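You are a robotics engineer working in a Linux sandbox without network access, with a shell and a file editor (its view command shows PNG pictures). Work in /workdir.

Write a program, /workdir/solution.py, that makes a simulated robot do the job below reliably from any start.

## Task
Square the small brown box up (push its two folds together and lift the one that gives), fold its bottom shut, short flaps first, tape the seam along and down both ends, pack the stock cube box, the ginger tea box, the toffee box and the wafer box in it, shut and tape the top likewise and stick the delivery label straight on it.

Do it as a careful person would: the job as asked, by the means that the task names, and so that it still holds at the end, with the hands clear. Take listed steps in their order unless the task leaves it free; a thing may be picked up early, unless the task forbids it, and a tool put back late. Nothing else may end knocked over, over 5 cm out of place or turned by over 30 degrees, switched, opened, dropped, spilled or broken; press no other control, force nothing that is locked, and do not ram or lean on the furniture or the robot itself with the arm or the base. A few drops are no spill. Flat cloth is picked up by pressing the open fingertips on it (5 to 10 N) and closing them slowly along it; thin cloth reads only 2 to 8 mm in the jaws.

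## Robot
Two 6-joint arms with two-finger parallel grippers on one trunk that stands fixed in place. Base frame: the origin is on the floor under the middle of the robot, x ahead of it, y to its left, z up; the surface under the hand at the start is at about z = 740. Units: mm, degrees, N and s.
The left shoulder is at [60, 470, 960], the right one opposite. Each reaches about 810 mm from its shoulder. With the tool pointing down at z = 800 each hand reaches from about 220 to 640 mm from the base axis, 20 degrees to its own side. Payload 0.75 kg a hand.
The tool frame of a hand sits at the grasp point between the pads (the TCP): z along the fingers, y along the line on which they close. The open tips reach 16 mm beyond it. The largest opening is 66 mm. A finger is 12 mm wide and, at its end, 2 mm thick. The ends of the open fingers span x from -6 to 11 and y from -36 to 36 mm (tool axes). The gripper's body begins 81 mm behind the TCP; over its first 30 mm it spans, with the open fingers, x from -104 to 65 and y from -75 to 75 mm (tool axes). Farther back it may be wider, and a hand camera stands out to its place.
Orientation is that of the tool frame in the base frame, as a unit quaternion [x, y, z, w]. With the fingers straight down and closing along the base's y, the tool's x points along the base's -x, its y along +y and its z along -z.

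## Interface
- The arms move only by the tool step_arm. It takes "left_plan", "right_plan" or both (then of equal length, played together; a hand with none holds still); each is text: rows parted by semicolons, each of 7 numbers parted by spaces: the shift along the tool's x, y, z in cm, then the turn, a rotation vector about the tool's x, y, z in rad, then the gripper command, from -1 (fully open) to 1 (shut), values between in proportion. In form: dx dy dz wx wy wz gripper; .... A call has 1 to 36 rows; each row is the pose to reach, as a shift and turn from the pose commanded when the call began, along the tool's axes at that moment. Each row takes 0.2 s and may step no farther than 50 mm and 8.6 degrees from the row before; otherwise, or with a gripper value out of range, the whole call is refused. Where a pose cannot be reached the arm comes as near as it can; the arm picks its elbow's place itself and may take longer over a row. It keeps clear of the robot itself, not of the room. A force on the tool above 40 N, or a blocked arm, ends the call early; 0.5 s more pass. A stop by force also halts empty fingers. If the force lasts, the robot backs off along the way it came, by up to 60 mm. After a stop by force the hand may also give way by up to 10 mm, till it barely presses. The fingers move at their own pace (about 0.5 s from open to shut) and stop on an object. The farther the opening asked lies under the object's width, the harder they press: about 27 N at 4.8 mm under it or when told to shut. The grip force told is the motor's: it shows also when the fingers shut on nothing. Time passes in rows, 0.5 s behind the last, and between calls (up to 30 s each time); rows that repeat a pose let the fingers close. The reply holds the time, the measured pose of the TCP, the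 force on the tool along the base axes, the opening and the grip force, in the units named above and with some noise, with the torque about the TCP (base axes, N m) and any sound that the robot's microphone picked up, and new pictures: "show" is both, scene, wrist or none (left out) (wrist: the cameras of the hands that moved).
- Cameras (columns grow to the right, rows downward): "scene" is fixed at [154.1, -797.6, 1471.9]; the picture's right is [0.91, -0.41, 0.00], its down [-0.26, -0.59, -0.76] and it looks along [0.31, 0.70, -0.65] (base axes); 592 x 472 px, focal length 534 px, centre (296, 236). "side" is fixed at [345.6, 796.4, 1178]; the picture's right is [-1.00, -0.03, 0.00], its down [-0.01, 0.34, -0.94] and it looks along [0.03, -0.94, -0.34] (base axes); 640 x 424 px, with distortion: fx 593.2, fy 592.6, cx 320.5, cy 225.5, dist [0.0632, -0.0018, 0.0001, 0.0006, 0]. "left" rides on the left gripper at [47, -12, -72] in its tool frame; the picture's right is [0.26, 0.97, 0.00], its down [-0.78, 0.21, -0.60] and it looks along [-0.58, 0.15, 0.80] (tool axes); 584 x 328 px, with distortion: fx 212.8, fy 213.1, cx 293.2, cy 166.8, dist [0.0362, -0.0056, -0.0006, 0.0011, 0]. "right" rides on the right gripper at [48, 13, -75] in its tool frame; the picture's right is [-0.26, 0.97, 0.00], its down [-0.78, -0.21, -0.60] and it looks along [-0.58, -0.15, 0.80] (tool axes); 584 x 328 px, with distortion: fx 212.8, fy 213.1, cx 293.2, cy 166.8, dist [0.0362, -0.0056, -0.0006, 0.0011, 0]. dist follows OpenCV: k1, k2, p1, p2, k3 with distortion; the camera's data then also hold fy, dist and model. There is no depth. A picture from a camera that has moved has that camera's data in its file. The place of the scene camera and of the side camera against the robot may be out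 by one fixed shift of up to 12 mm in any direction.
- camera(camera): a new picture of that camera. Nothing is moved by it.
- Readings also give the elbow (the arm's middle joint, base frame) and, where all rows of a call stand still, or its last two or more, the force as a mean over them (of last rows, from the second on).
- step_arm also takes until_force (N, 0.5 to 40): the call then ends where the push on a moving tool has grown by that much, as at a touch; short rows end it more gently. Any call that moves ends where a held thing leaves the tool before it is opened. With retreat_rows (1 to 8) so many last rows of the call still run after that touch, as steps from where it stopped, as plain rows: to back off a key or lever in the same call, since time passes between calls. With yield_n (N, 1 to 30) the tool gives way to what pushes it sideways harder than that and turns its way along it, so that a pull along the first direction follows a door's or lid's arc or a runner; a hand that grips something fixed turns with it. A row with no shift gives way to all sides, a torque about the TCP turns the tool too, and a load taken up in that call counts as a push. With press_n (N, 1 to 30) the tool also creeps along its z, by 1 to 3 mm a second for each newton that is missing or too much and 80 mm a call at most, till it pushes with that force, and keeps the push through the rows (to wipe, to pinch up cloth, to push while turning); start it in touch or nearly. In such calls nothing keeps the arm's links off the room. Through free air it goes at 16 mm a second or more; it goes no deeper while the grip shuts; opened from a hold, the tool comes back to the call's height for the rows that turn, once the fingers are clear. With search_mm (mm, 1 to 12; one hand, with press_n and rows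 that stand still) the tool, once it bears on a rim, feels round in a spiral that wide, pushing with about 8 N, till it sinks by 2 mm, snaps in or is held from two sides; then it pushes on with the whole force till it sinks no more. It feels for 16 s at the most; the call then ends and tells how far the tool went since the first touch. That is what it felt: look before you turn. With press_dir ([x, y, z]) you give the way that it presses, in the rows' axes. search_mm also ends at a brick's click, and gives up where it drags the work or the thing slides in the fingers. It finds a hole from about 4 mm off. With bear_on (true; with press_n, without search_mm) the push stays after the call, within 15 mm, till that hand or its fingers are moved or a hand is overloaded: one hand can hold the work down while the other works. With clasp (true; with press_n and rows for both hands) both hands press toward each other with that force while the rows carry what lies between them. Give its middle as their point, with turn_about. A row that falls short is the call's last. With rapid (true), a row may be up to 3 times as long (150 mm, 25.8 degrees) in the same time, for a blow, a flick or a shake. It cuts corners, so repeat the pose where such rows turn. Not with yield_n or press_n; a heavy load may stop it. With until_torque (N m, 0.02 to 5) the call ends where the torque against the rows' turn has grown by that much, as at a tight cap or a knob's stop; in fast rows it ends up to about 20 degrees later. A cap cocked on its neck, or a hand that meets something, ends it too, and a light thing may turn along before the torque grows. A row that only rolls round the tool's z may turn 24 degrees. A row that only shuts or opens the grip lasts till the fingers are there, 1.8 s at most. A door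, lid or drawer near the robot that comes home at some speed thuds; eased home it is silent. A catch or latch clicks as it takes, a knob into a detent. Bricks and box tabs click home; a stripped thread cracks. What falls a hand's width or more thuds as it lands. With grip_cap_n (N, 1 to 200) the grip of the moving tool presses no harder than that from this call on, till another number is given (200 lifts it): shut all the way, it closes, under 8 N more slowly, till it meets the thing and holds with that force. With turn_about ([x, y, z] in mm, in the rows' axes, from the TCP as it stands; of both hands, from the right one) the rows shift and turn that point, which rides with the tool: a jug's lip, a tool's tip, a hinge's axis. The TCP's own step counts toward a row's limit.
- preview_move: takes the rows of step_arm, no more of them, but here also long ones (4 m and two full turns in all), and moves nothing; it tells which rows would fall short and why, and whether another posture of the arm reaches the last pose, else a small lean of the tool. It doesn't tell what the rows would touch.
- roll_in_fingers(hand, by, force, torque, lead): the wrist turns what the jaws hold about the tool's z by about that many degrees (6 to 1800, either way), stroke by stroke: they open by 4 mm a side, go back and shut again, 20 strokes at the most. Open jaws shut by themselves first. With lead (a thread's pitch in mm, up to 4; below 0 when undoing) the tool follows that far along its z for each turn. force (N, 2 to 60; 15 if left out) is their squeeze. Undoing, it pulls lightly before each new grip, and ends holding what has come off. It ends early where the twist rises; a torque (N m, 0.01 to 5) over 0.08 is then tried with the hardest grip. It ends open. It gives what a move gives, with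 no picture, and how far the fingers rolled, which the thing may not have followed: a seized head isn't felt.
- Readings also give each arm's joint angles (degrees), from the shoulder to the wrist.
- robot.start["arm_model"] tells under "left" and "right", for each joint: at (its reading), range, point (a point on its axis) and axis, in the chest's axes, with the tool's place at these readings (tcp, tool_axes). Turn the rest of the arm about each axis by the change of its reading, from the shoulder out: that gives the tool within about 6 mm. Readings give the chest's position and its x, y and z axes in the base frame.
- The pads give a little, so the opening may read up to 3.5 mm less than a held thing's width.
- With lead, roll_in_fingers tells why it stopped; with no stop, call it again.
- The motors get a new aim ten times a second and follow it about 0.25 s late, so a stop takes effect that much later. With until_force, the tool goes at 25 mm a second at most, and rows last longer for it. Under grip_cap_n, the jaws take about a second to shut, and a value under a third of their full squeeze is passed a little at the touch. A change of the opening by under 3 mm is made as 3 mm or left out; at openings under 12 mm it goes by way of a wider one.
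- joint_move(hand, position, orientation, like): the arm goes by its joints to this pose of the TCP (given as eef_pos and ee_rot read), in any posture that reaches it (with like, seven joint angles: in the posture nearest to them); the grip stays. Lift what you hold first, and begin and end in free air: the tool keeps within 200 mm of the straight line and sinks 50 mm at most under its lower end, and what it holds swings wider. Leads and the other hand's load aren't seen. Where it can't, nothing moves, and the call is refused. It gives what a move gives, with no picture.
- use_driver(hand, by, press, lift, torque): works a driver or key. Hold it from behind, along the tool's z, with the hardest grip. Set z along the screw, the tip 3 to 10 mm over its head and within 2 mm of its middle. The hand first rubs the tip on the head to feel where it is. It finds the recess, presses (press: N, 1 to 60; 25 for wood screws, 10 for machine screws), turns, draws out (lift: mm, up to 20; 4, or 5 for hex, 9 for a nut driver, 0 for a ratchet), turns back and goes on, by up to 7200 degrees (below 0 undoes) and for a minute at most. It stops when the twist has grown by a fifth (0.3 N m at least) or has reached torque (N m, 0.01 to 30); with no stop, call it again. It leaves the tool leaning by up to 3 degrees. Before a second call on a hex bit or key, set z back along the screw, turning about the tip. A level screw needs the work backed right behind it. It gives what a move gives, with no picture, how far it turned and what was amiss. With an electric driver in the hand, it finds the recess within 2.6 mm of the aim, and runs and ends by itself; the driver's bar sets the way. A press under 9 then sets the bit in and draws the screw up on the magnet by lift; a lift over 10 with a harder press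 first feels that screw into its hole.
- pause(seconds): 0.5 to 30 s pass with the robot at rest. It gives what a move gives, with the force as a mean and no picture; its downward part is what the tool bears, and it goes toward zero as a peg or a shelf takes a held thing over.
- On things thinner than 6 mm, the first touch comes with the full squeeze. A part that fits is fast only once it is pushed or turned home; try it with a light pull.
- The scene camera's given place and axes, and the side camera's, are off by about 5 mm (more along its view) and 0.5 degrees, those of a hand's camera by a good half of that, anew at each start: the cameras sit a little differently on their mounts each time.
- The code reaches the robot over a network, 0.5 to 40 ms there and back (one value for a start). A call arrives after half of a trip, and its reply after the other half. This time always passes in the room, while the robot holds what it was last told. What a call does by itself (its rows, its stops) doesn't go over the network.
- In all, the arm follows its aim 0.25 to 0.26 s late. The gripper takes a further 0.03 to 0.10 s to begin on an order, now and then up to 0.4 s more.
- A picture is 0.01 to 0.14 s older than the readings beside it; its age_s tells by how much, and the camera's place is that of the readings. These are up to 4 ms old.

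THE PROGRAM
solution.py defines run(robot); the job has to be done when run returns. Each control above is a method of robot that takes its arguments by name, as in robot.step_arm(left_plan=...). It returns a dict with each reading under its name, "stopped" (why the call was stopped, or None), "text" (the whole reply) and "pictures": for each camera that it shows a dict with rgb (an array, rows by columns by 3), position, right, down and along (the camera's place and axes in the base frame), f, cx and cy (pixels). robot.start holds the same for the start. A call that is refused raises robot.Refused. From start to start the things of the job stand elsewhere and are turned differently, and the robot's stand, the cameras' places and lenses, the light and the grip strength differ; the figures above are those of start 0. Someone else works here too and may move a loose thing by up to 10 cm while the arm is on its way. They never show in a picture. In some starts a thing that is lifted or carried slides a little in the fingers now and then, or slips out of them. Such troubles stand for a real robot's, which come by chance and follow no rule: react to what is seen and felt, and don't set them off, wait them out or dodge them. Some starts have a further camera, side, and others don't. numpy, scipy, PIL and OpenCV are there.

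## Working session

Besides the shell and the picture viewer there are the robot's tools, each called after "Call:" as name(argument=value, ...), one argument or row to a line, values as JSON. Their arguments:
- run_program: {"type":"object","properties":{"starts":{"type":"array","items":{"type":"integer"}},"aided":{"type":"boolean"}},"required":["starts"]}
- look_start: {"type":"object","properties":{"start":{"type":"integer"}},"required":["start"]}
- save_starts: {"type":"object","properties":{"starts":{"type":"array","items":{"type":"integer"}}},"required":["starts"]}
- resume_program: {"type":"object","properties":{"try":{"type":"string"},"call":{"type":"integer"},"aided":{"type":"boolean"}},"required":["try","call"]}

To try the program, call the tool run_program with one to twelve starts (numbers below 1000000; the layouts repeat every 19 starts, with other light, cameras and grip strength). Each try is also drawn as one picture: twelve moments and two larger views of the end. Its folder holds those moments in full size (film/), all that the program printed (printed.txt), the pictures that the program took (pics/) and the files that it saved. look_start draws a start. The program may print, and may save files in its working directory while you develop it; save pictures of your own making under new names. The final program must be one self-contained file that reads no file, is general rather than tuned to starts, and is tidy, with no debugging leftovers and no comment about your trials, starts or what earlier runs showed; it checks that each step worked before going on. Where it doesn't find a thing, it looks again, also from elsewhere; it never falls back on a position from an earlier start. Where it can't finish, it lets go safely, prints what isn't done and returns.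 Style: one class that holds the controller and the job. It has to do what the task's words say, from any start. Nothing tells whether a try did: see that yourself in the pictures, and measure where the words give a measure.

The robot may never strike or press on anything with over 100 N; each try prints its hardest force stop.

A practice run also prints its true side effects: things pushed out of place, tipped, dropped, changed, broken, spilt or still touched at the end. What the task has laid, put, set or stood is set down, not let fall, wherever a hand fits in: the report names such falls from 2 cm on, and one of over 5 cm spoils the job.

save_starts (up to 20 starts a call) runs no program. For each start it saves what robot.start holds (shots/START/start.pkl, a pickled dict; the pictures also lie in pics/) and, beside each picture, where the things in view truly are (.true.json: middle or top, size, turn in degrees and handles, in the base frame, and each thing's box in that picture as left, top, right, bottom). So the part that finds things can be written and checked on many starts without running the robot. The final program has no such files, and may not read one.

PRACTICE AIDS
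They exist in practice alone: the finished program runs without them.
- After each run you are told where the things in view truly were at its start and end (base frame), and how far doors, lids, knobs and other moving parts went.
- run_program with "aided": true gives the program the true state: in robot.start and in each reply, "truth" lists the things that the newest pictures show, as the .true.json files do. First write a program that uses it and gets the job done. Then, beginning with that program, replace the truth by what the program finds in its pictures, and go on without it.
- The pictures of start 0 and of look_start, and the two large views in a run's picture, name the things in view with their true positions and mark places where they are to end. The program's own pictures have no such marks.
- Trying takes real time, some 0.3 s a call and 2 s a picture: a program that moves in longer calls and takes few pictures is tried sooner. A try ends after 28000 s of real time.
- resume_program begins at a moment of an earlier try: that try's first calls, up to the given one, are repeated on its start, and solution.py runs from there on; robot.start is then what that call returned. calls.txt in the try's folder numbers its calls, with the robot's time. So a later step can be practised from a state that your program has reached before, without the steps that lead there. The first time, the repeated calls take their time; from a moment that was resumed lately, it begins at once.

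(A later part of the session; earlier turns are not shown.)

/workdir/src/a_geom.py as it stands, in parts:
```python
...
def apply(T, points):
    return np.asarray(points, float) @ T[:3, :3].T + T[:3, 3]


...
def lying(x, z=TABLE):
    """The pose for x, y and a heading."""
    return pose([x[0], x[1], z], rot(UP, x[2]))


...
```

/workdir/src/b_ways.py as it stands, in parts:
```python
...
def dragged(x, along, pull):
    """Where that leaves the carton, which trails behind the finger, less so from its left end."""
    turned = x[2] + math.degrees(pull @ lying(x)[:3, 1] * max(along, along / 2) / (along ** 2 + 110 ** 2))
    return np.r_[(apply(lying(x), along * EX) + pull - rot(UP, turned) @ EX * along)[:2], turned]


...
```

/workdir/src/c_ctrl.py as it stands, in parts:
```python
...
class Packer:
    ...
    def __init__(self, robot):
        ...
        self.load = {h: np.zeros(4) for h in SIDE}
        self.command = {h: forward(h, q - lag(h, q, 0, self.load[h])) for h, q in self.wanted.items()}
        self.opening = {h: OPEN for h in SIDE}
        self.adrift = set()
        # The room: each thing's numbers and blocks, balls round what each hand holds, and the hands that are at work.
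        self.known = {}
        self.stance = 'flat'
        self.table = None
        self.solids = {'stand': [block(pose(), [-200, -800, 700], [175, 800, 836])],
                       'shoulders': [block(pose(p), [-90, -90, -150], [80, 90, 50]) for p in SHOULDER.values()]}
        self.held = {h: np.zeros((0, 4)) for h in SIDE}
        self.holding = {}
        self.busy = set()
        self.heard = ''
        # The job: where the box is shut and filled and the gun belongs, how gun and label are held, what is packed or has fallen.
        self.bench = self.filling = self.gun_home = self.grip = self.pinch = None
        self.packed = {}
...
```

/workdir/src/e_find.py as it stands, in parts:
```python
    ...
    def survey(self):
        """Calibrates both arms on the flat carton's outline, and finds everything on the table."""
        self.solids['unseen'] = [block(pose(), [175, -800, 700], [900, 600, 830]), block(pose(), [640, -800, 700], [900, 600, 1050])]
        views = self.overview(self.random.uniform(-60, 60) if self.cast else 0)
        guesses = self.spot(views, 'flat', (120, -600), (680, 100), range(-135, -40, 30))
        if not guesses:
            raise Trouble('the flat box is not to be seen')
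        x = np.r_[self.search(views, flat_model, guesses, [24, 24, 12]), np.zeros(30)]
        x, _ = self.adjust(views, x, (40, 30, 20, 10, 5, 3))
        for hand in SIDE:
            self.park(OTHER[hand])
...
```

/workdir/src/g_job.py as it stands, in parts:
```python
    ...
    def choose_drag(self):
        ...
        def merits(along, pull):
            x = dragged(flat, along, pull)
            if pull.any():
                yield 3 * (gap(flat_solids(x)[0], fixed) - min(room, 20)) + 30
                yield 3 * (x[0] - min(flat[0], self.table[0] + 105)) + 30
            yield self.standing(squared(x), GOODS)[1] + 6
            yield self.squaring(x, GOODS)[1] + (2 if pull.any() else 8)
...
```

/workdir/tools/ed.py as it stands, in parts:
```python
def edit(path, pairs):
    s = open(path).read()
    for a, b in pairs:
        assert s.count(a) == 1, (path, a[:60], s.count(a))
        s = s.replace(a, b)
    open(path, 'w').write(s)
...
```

Call:
run_program(
  starts=[7,27,17,30],
  aided=true,
)

```text
start 7: the program ran to its end; ended at 1412 s after 492 calls; force stops 0; side effects: none; picture: runs/075_start7/film.png
truly, at the start (base frame, mm): small brown box middle [319.0, -153.0, 742.0], turned -80.0 degrees; stock cube box middle [330.0, 60.0, 755.0], turned -93.0 degrees; small brown box inside top [275.0, -161.0, 818.0], turned -80.0 degrees; ginger tea box middle [304.0, 259.0, 760.0], turned 74.0 degrees; toffee box middle [448.0, 64.0, 756.0], turned -40.0 degrees; wafer box middle [456.0, 219.0, 759.0], turned 21.0 degrees; delivery label middle [598.0, 136.0, 815.0], turned -113.0 degrees; small brown box left wall middle [313.0, -118.0, 748.0], turned to 2.0 degrees (shut 90.0, open 0.0); small brown box left top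 flap middle [397.0, -103.0, 748.0], turned to 0.0 degrees (shut 90.0, open 0.0); small brown box left bottom flap middle [229.0, -133.0, 748.0], turned to 0.0 degrees (shut 90.0, open 0.0); small brown box front top flap middle [407.0, -137.0, 742.0], turned to 0.0 degrees (shut 90.0, open 0.0); small brown box front bottom flap middle [232.0, -169.0, 742.0], turned to 0.0 degrees (shut 90.0, open 0.0); small brown box back wall middle [346.0, -300.0, 751.0], turned to 178.0 degrees (shut 90.0, open 0.0); small brown box back top flap middle [433.0, -285.0, 751.0], turned to 0.0 degrees (shut 90.0, open 0.0); label feeder middle [622.0, 126.0, 777.0], turned -113.0 degrees; small brown box back bottom flap middle [258.0, -316.0, 751.0], turned to 0.0 degrees (shut 90.0, open 0.0)
truly, at the end (base frame, mm): small brown box middle [375.0, -97.0, 792.0], turned -35.0 degrees; stock cube box middle [312.0, -97.0, 762.0], turned -35.0 degrees; small brown box inside top [332.0, -160.0, 748.0], turned -35.0 degrees; ginger tea box middle [349.0, -229.0, 767.0], turned -33.0 degrees; toffee box middle [266.0, -164.0, 763.0], turned 146.0 degrees; wafer box middle [394.0, -160.0, 766.0], turned -34.0 degrees; delivery label middle [367.0, -119.0, 845.0], turned -121.0 degrees; small brown box back top flap middle [310.0, -192.0, 843.0], turned to 90.2 degrees (shut 90.0, open 0.0); small brown box right top flap middle [392.0, -202.0, 839.0], turned to 90.0 degrees (shut 90.0, open 0.0); small brown box back wall middle [288.0, -224.0, 792.0], turned to 90.1 degrees (shut 90.0, open 0.0); red tape gun middle [516.0, -470.0, 769.0], turned 21.0 degrees; small brown box front top flap middle [353.0, -129.0, 843.0], turned to 90.3 degrees (shut 90.0, open 0.0); small brown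 box left top flap middle [271.0, -119.0, 839.0], turned to 90.0 degrees (shut 90.0, open 0.0); small brown box back bottom flap middle [310.0, -192.0, 742.0], turned to 90.0 degrees (shut 90.0, open 0.0)
truly, parts that move: small brown box left wall turns from 90 (shut) to 0 (open) degrees: 2 at the start, 2 to 96.1 on the way, 89.9 at the end; small brown box left top flap turns from 90 (shut) to 0 (open) degrees: 0 at the start, 0 to 121.6 on the way, 90 at the end; small brown box left bottom flap turns from 90 (shut) to 0 (open) degrees: 0 at the start, 0 to 127 on the way, 89.7 at the end; small brown box front top flap turns from 90 (shut) to 0 (open) degrees: 0 at the start, -23.3 to 90.3 on the way, 90.3 at the end; small brown box front bottom flap turns from 90 (shut) to 0 (open) degrees: 0 at the start, -2.1 to 90.3 on the way, 90 at the end; small brown box back wall turns from 90 (shut) to 0 (open) degrees: 178 at the start, 83.9 to 178 on the way, 90.1 at the end; small brown box back top flap turns from 90 (shut) to 0 (open) degrees: 0 at the start, -24.7 to 90.3 on the way, 90.2 at the end; small brown box back bottom flap turns from 90 (shut) to 0 (open) degrees: 0 at the start, -5.3 to 90.3 on the way, 90 at the end
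Could not shut and tape its bottom: the left hand cannot get at its work.
The box is packed, taped and labelled.

start 27: the program ran to its end; ended at 1544 s after 570 calls; force stops 1, the hardest at 40 N; side effects: none; picture: runs/075_start27/film.png
truly, at the start (base frame, mm): small brown box middle [414.0, -150.0, 742.0], turned -74.0 degrees; stock cube box middle [296.0, 34.0, 755.0], turned 16.0 degrees; small brown box inside top [371.0, -163.0, 818.0], turned -74.0 degrees; ginger tea box middle [241.0, 159.0, 760.0], turned -3.0 degrees; toffee box middle [415.0, 35.0, 756.0], turned -84.0 degrees; wafer box middle [404.0, 218.0, 759.0], turned 154.0 degrees; delivery label middle [540.0, 58.0, 815.0], turned -55.0 degrees; small brown box back bottom flap middle [371.0, -319.0, 751.0], turned to 0.0 degrees (shut 90.0, open 0.0); small brown box back wall middle [456.0, -294.0, 751.0], turned to 178.0 degrees (shut 90.0, open 0.0); small brown box front bottom flap middle [328.0, -175.0, 742.0], turned to 0.0 degrees (shut 90.0, open 0.0); small brown box left bottom flap middle [322.0, -140.0, 748.0], turned to 0.0 degrees (shut 90.0, open 0.0); small brown box left wall middle [404.0, -116.0, 748.0], turned to 2.0 degrees (shut 90.0, open 0.0); small brown box right bottom flap middle [384.0, -351.0, 744.0], turned to -0.0 degrees (shut 90.0, open 0.0); small brown box right wall middle [466.0, -328.0, 744.0], turned to 2.0 degrees (shut 90.0, open 0.0); small brown box back top flap middle [541.0, -269.0, 751.0], turned to 0.0 degrees (shut 90.0, open 0.0); small brown box front top flap middle [499.0, -125.0, 742.0], turned to 0.0 degrees (shut 90.0, open 0.0)
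truly, at the end (base frame, mm): small brown box middle [429.0, -82.0, 792.0], turned -31.0 degrees; stock cube box middle [368.0, -87.0, 762.0], turned 149.0 degrees; small brown box inside top [390.0, -148.0, 748.0], turned -31.0 degrees; ginger tea box middle [412.0, -214.0, 767.0], turned -28.0 degrees; toffee box middle [325.0, -157.0, 763.0], turned -32.0 degrees; wafer box middle [450.0, -142.0, 766.0], turned -28.0 degrees; delivery label middle [540.0, 58.0, 815.0], turned -55.0 degrees; small brown box back top flap middle [348.0, -217.0, 881.0], turned to -5.8 degrees (shut 90.0, open 0.0); red tape gun middle [448.0, -522.0, 769.0], turned -4.0 degrees; small brown box right top flap middle [457.0, -189.0, 858.0], turned to 60.9 degrees (shut 90.0, open 0.0); small brown box back wall middle [350.0, -214.0, 792.0], turned to 90.4 degrees (shut 90.0, open 0.0); small brown box left top flap middle [323.0, -107.0, 858.0], turned to 60.2 degrees (shut 90.0, open 0.0); small brown box right wall middle [485.0, -206.0, 792.0], turned to 89.6 degrees (shut 90.0, open 0.0); small brown box back bottom flap middle [370.0, -181.0, 742.0], turned to 90.1 degrees (shut 90.0, open 0.0); small brown box front top flap middle [432.0, -77.0, 881.0], turned to -8.2 degrees (shut 90.0, open 0.0)
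truly, parts that move: small brown box back bottom flap turns from 90 (shut) to 0 (open) degrees: 0 at the start, -10.1 to 90.3 on the way, 90.1 at the end; small brown box back wall turns from 90 (shut) to 0 (open) degrees: 178 at the start, 88.1 to 178 on the way, 90.4 at the end; small brown box front bottom flap turns from 90 (shut) to 0 (open) degrees: 0 at the start, -1.1 to 90.3 on the way, 90.1 at the end; small brown box left bottom flap turns from 90 (shut) to 0 (open) degrees: 0 at the start, 0 to 131.5 on the way, 89.8 at the end; small brown box left wall turns from 90 (shut) to 0 (open) degrees: 2 at the start, 2 to 92 on the way, 89.6 at the end; small brown box right bottom flap turns from 90 (shut) to 0 (open) degrees: -0 at the start, -0 to 127.3 on the way, 89.8 at the end; small brown box right wall turns from 90 (shut) to 0 (open) degrees: 2 at the start, 2 to 92 on the way, 89.6 at the end; small brown box back top flap turns from 90 (shut) to 0 (open) degrees: 0 at the start, -23.6 to 2.6 on the way, -5.8 at the end
Could not shut and tape its bottom: the tape has gaps.
Could not shut and tape its bottom: the tape has gaps.
Could not pack the second of the goods: a move was stopped in row 9 (left hand): the held thing left the tool; the commanded pose is now the measured one.
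Could not shut and tape the top: the right arm has no free way.
Could not let go: the right arm has no free way.
Could not shut and tape the top: the left hand cannot get at its work.
Could not shut and tape the top: the left hand cannot get at its work.
Could not shut and tape the top: the left hand cannot get at its work.
Could not shut and tape the top: the left hand cannot get at its work.
Not done: shut and tape the top, stick the label on, clear the hands.

start 17: the program ran to its end; ended at 454 s after 184 calls; force stops 1, the hardest at 40 N; side effects: none; picture: runs/075_start17/film.png
truly, at the start (base frame, mm): small brown box middle [460.0, -143.0, 742.0], turned -124.0 degrees; stock cube box middle [283.0, -21.0, 755.0], turned 27.0 degrees; small brown box inside top [423.0, -118.0, 818.0], turned -124.0 degrees; ginger tea box middle [271.0, 144.0, 760.0], turned -119.0 degrees; toffee box middle [459.0, 93.0, 756.0], turned 177.0 degrees; wafer box middle [428.0, 205.0, 759.0], turned 154.0 degrees; delivery label middle [566.0, 138.0, 815.0], turned -107.0 degrees; small brown box back bottom flap middle [303.0, -217.0, 751.0], turned to 0.0 degrees (shut 90.0, open 0.0); small brown box front bottom flap middle [387.0, -93.0, 742.0], turned to 0.0 degrees (shut 90.0, open 0.0); small brown box left bottom flap middle [410.0, -66.0, 748.0], turned to 0.0 degrees (shut 90.0, open 0.0); small brown box right bottom flap middle [287.0, -249.0, 744.0], turned to -0.0 degrees (shut 90.0, open 0.0); small brown box back wall middle [377.0, -267.0, 751.0], turned to 178.0 degrees (shut 90.0, open 0.0); small brown box left wall middle [480.0, -113.0, 748.0], turned to 2.0 degrees (shut 90.0, open 0.0); small brown box right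 wall middle [357.0, -296.0, 744.0], turned to 2.0 degrees (shut 90.0, open 0.0); label feeder middle [590.0, 130.0, 777.0], turned -107.0 degrees; small brown box back top flap middle [451.0, -317.0, 751.0], turned to 0.0 degrees (shut 90.0, open 0.0)
truly, at the end (base frame, mm): small brown box middle [376.0, -175.0, 742.0], turned -112.0 degrees; stock cube box middle [352.0, 86.0, 755.0], turned 106.0 degrees; small brown box inside top [334.0, -159.0, 818.0], turned -112.0 degrees; ginger tea box middle [271.0, 144.0, 760.0], turned -119.0 degrees; toffee box middle [459.0, 93.0, 756.0], turned 177.0 degrees; wafer box middle [428.0, 205.0, 759.0], turned 154.0 degrees; delivery label middle [566.0, 138.0, 815.0], turned -107.0 degrees; small brown box right wall middle [308.0, -347.0, 744.0], turned to 2.0 degrees (shut 90.0, open 0.0); small brown box back wall middle [321.0, -314.0, 751.0], turned to 178.0 degrees (shut 90.0, open 0.0); small brown box back top flap middle [403.0, -347.0, 751.0], turned to 0.2 degrees (shut 90.0, open 0.0); small brown box right bottom flap middle [229.0, -316.0, 744.0], turned to 0.2 degrees (shut 90.0, open 0.0); small brown box back bottom flap middle [238.0, -282.0, 751.0], turned to 0.2 degrees (shut 90.0, open 0.0); red tape gun middle [491.0, -488.0, 769.0], turned 26.0 degrees; small brown box front top flap middle [458.0, -208.0, 742.0], turned to 0.1 degrees (shut 90.0, open 0.0)
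truly, parts that move: small brown box back bottom flap turns from 90 (shut) to 0 (open) degrees: 0 at the start, 0 to 7.1 on the way, 0.2 at the end; small brown box front bottom flap turns from 90 (shut) to 0 (open) degrees: 0 at the start, 0 to 0.7 on the way, 0.5 at the end; small brown box left bottom flap turns from 90 (shut) to 0 (open) degrees: 0 at the start, -6.7 to 0 on the way, -0.5 at the end; small brown box right bottom flap turns from 90 (shut) to 0 (open) degrees: -0 at the start, -6.1 to 0.3 on the way, 0.2 at the end; small brown box back wall turns from 90 (shut) to 0 (open) degrees: 178 at the start, 172.7 to 178 on the way, 178 at the end; small brown box left wall turns from 90 (shut) to 0 (open) degrees: 2 at the start, 2 to 7.3 on the way, 2 at the end; small brown box right wall turns from 90 (shut) to 0 (open) degrees: 2 at the start, 2 to 7.3 on the way, 2 at the end; small brown box back top flap turns from 90 (shut) to 0 (open) degrees: 0 at the start, 0 to 0.4 on the way, 0.2 at the end
Could not square the box: the fold has not risen.
Could not square the box: the fold has not risen.
Could not square the box: the fold has not risen.
Could not square the box: the fold has not risen.
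Could not square the box: the box has sprung back.
Not done: square the box, stand it up, shut and tape its bottom, turn it over, pack the first of the goods, pack the second of the goods, pack the third of the goods, pack the last of the goods, shut and tape the top, stick the label on, clear the hands.

start 30: the program ran to its end; ended at 1586 s after 611 calls; force stops 0; side effects: none; picture: runs/075_start30/film.png
truly, at the start (base frame, mm): small brown box middle [399.0, -94.0, 742.0], turned -107.0 degrees; stock cube box middle [231.0, 85.0, 755.0], turned 1.0 degrees; small brown box inside top [356.0, -81.0, 818.0], turned -107.0 degrees; ginger tea box middle [359.0, 99.0, 760.0], turned 164.0 degrees; toffee box middle [330.0, 294.0, 756.0], turned -62.0 degrees; wafer box middle [295.0, 193.0, 759.0], turned -5.0 degrees; delivery label middle [482.0, 155.0, 815.0], turned -61.0 degrees; label feeder middle [505.0, 167.0, 777.0], turned -61.0 degrees; small brown box front bottom flap middle [314.0, -68.0, 742.0], turned to 0.0 degrees (shut 90.0, open 0.0); small brown box left bottom flap middle [328.0, -36.0, 748.0], turned to 0.0 degrees (shut 90.0, open 0.0); small brown box back bottom flap middle [270.0, -211.0, 751.0], turned to 0.0 degrees (shut 90.0, open 0.0); small brown box left wall middle [409.0, -61.0, 748.0], turned to 2.0 degrees (shut 90.0, open 0.0); small brown box back wall middle [355.0, -237.0, 751.0], turned to 178.0 degrees (shut 90.0, open 0.0); small brown box right bottom flap middle [263.0, -246.0, 744.0], turned to -0.0 degrees (shut 90.0, open 0.0); small brown box right wall middle [344.0, -271.0, 744.0], turned to 2.0 degrees (shut 90.0, open 0.0); small brown box front top flap middle [484.0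, -121.0, 742.0], turned to 0.0 degrees (shut 90.0, open 0.0)
truly, at the end (base frame, mm): small brown box middle [395.0, -45.0, 792.0], turned -34.0 degrees; stock cube box middle [335.0, -45.0, 762.0], turned 145.0 degrees; small brown box inside top [351.0, -108.0, 748.0], turned -34.0 degrees; ginger tea box middle [420.0, -99.0, 767.0], turned -38.0 degrees; toffee box middle [287.0, -117.0, 763.0], turned 144.0 degrees; wafer box middle [375.0, -172.0, 766.0], turned 145.0 degrees; delivery label middle [482.0, 155.0, 815.0], turned -61.0 degrees; red tape gun middle [342.0, -498.0, 769.0], turned 2.0 degrees; small brown box back top flap middle [325.0, -149.0, 869.0], turned to 48.0 degrees (shut 90.0, open 0.0); small brown box right top flap middle [412.0, -150.0, 841.0], turned to 87.0 degrees (shut 90.0, open 0.0); small brown box back wall middle [309.0, -172.0, 792.0], turned to 90.4 degrees (shut 90.0, open 0.0); small brown box right wall middle [444.0, -172.0, 792.0], turned to 89.6 degrees (shut 90.0, open 0.0); small brown box front top flap middle [378.0, -70.0, 866.0], turned to 52.2 degrees (shut 90.0, open 0.0)
truly, parts that move: small brown box front bottom flap turns from 90 (shut) to 0 (open) degrees: 0 at the start, -1.5 to 90.3 on the way, 90 at the end; small brown box left bottom flap turns from 90 (shut) to 0 (open) degrees: 0 at the start, 0 to 122.9 on the way, 89.7 at the end; small brown box back bottom flap turns from 90 (shut) to 0 (open) degrees: 0 at the start, -10.2 to 90.3 on the way, 90 at the end; small brown box left wall turns from 90 (shut) to 0 (open) degrees: 2 at the start, 2 to 91.6 on the way, 89.6 at the end; small brown box back wall turns from 90 (shut) to 0 (open) degrees: 178 at the start, 88.4 to 178 on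 the way, 90.4 at the end; small brown box right bottom flap turns from 90 (shut) to 0 (open) degrees: -0 at the start, -0 to 121.9 on the way, 89.7 at the end; small brown box right wall turns from 90 (shut) to 0 (open) degrees: 2 at the start, 2 to 91.6 on the way, 89.6 at the end; small brown box front top flap turns from 90 (shut) to 0 (open) degrees: 0 at the start, -19.6 to 90.3 on the way, 52.2 at the end
Could not shut and tape its bottom: the tape has gaps.
Could not shut and tape its bottom: an arm could not follow.
Could not shut and tape its bottom: an arm could not follow.
Could not shut and tape the top: an arm could not follow.
Could not shut and tape the top: an arm could not follow.
Could not shut and tape the top: an arm could not follow.
Could not shut and tape the top: an arm could not follow.
Could not shut and tape the top: an arm could not follow.
Not done: shut and tape the top, stick the label on, clear the hands.
```

```bash
cd /workdir; ./sq 075_start17 | sed -n 4,36p
```

```text
SAW flat [351 -219 -113] error [1 -3 0]
SAW flat [349 -218 -113] error [0 -3 0]
79  L [427 -32 758] e[0 0 5] F[-6 10 8] R [284 -368 763] e[0 -3 0] F[0 0 2] small [378 -146 745] y-113 t2
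80  R [292 -349 763] e[-2 -6 0] F[-8 -14 12] small [383 -136 745] y-113 t2
81  R [292 -348 763] e[-3 -8 0] F[-10 -16 16]
82  R [292 -347 763] e[-4 -10 0] F[-13 -19 19] small [385 -134 745] y-113 t2
83  R [290 -339 820] e[-13 -18 -16] F[-8 -19 -15] w66.2 bbf 7 lbf -7 lw 7 rbf -6 small [385 -133 760] y-114 t10
84  R [321 -277 889] e[-1 0 -1] F[-2 -2 0] bbf 0 lbf 0 lw 2 small [387 -133 742] y-113 t0
85  L [407 -79 777] e[-1 0 -2] F[-5 5 2] R [329 -261 904] e[0 -1 -1] F[-4 -3 -1] small [373 -164 742] y-112 t0
86  R [328 -262 901] e[0 -1 0] F[0 1 2]
TROUBLE 86 square the box Trouble('the fold has not risen') ['square:1513']
SAW flat [343 -242 -112] error [-2 -8 0]
SAW flat [343 -242 -111] error [-2 -8 1]
98  L [417 -52 757] e[0 0 5] F[-7 11 11] R [281 -391 763] e[-1 -1 1] F[-1 -2 10] w65.5 small [373 -164 746] y-112 t2
99  R [287 -382 763] e[-4 -15 2] F[-5 -5 11] w64.4 small [379 -158 746] y-112 t2
> 99 stopped in row 9 (right hand): the force on the tool passed its limit at 40 N (the readings are from after the stop); the commanded pos
100 square/move/anchor:955 L [419 -51 758] e[2 1 5] F[-6 9 5]
101 square/move/anchor:955 R [288 -381 763] e[0 0 0] F[-2 0 8] w61.6
102  R [290 -371 763] e[-1 -4 2] F[-6 -10 12]
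103  R [291 -369 763] e[-1 -5 2] F[-7 -13 11] small [382 -156 746] y-113 t2
104  R [292 -369 763] e[-2 -7 2] F[-9 -17 13]
105  R [300 -346 835] e[0 -1 0] F[1 -1 -3] small [382 -158 742] y-112 t0
106  R [317 -301 890] e[0 -1 0] F[-2 -1 0]
107  L [399 -102 783] e[1 0 4] F[-6 5 2] R [325 -284 907] e[1 0 2] F[-3 -2 0] small [376 -168 742] y-111 t0
108  R [323 -286 903] e[0 -1 2] F[0 0 2]
TROUBLE 108 square the box Trouble('the fold has not risen') ['square:1513']
SAW flat [349 -243 -111] error [0 -6 0]
SAW flat [348 -244 -111] error [-1 -6 0]
121  L [418 -53 757] e[1 -1 6] F[-4 7 4] R [293 -394 765] e[0 1 2] F[1 1 2]
122  R [301 -376 764] e[-1 -4 0] F[-6 -10 4] small [382 -158 742] y-112 t0
123  R [300 -374 764] e[-3 -5 0] F[-6 -12 7] small [383 -156 742] y-112 t0
124  R [302 -372 764] e[-2 -6 1] F[-8 -14 10]
125  R [302 -370 764] e[-3 -7 0] F[-10 -16 10] small [386 -154 742] y-112 t0
```

```bash
cd /workdir; python3 - <<'E'
exec(open('tools/ed.py').read())
edit('src/g_job.py',[("""            x = dragged(flat, along, pull)
            if pull.any():
""","""            x = dragged(flat, along, pull)
            yield 3 * (apply(lying(x), [[-140, -127, 0], [180, -127, 0]])[:, 0].min() - STAND - 8 * pull.any())
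            if pull.any():
""")])
edit('src/c_ctrl.py',[("[175, 800, 836]","[STAND, 800, 836]")])
edit('src/e_find.py',[("[175, -800, 700]","[STAND, -800, 700]")])
E
grep -n "^TABLE" -B1 -A1 src/*.py; for s in 7 27 30; do grep -E "TROUBLE|HUE" runs/075_start$s/log.txt | sed -E "s/shut and tape//; s/Trouble//" | cut -c1-190 | grep -v "^HUE 0"; echo; done
```

```text
src/a_geom.py-16-EX, EY, UP = np.eye(3)
src/a_geom.py:17:TABLE = 740.0
src/a_geom.py-18-
TROUBLE 111  its bottom ('the left hand cannot get at its work') ['seal:1791', 'shut:1656', 'fold_in:1638', 'together:1376', 'reach:989']
HUE 1 [35 32 29 32 32 32] [-11 -9 -12 -18 -17 -13]
HUE -1 [56 55 56 56 55 52] [-48 -41 -40 -39 -36 -31]
HUE 1 [39 40 41 39 40 41] [-12 -14 -18 -17 -17 -17]
HUE -1 [64 61 61 59 56 52] [-12 -11 -12 -14 -22 -15]

HUE 1 [42 44 44 45 47 45] [-11 -18 -17 -16 -16 -17]
TROUBLE 200  its bottom ('the tape has gaps') ['seal:1794']
HUE 1 [48 44 49 43 43] [-15 -15 -22 -19 -14]
TROUBLE 257  its bottom ('the tape has gaps') ['seal:1794']
HUE 1 [35 34 32 32 33 34] [-18 -16 -17 -16 -16 -21]
HUE -1 [79 78 75 71 69 71] [-28 -27 -26 -27 -26 -26]
TROUBLE 395 pack the second of the goods ('a move was stopped in row 9 (left hand): the held thing left the tool; the commanded pose is now the measured one') ['pack:1590', 'next_goods:1580'
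TROUBLE 545  the top ('the right arm has no free way') ['seal:1791', 'shut:1656', 'fold_in:1634', 'slide:1564', 'see:1982', 'see:1172', 'travel:966', 'route:875']
TROUBLE 547 let go ('the right arm has no free way') ['let_go:1876', 'park:983', 'travel:966', 'route:875']
TROUBLE 552  the top ('the left hand cannot get at its work') ['seal:1791', 'shut:1656', 'fold_in:1623', 'bend_long_flaps:1568', 'together:1376', 'reach:989']
TROUBLE 557  the top ('the left hand cannot get at its work') ['seal:1791', 'shut:1656', 'fold_in:1623', 'bend_long_flaps:1568', 'together:1376', 'reach:989']
TROUBLE 562  the top ('the left hand cannot get at its work') ['seal:1791', 'shut:1656', 'fold_in:1623', 'bend_long_flaps:1568', 'together:1376', 'reach:989']
TROUBLE 567  the top ('the left hand cannot get at its work') ['seal:1791', 'shut:1656', 'fold_in:1623', 'bend_long_flaps:1568', 'together:1376', 'reach:989']

HUE 1 [33 31 29 28 28 27] [-17 -10 -14 -14 -12 -14]
TROUBLE 190  its bottom ('the tape has gaps') ['seal:1794']
TROUBLE 210  its bottom ('an arm could not follow') ['seal:1792', 'tape:1742', 'take_gun:1703', 'take:1287', 'move:956']
TROUBLE 232  its bottom ('an arm could not follow') ['seal:1792', 'tape:1742', 'take_gun:1703', 'take:1287', 'move:956']
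HUE 1 [21 21 21 21 21 21] [-4 -9 -11 -10 -8 -9]
HUE -1 [84 83 83 82 81 81] [-27 -28 -28 -28 -27 -26]
TROUBLE 518  the top ('an arm could not follow') ['seal:1792', 'tape:1742', 'take_gun:1703', 'take:1287', 'move:956']
TROUBLE 540  the top ('an arm could not follow') ['seal:1792', 'tape:1742', 'take_gun:1703', 'take:1287', 'move:956']
TROUBLE 562  the top ('an arm could not follow') ['seal:1792', 'tape:1742', 'take_gun:1703', 'take:1287', 'move:956']
TROUBLE 584  the top ('an arm could not follow') ['seal:1792', 'tape:1742', 'take_gun:1703', 'take:1287', 'move:956']
TROUBLE 606  the top ('an arm could not follow') ['seal:1792', 'tape:1742', 'take_gun:1703', 'take:1287', 'move:956']
```

```bash
cd /workdir && sed -i 's/^TABLE = 740.0.*/TABLE, STAND = 740.0, 175.0/' src/a_geom.py && grep -n "STAND" src/*.py && wc src/*.py
```

```text
src/a_geom.py:17:TABLE, STAND = 740.0, 175.0
src/c_ctrl.py:54:        self.solids = {'stand': [block(pose(), [-200, -800, 700], [STAND, 800, 836])],
src/e_find.py:110:        self.solids['unseen'] = [block(pose(), [STAND, -800, 700], [900, 600, 830]), block(pose(), [640, -800, 700], [900, 600, 1050])]
src/g_job.py:73:            yield 3 * (apply(lying(x), [[-140, -127, 0], [180, -127, 0]])[:, 0].min() - STAND - 8 * pull.any())
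   212   1211   7833 src/a_geom.py
    43    294   1850 src/b_box.py
    97    644   5202 src/b_see.py
   100    712   5128 src/b_things.py
   199   1867  10978 src/b_ways.py
   362   2362  18952 src/c_ctrl.py
   114    888   7517 src/d_look.py
   137    990   8571 src/e_find.py
   117    664   6093 src/f_carry.py
   522   3234  29055 src/g_job.py
     4      3     43 src/z_run.py
  1907  12869 101222 total
```

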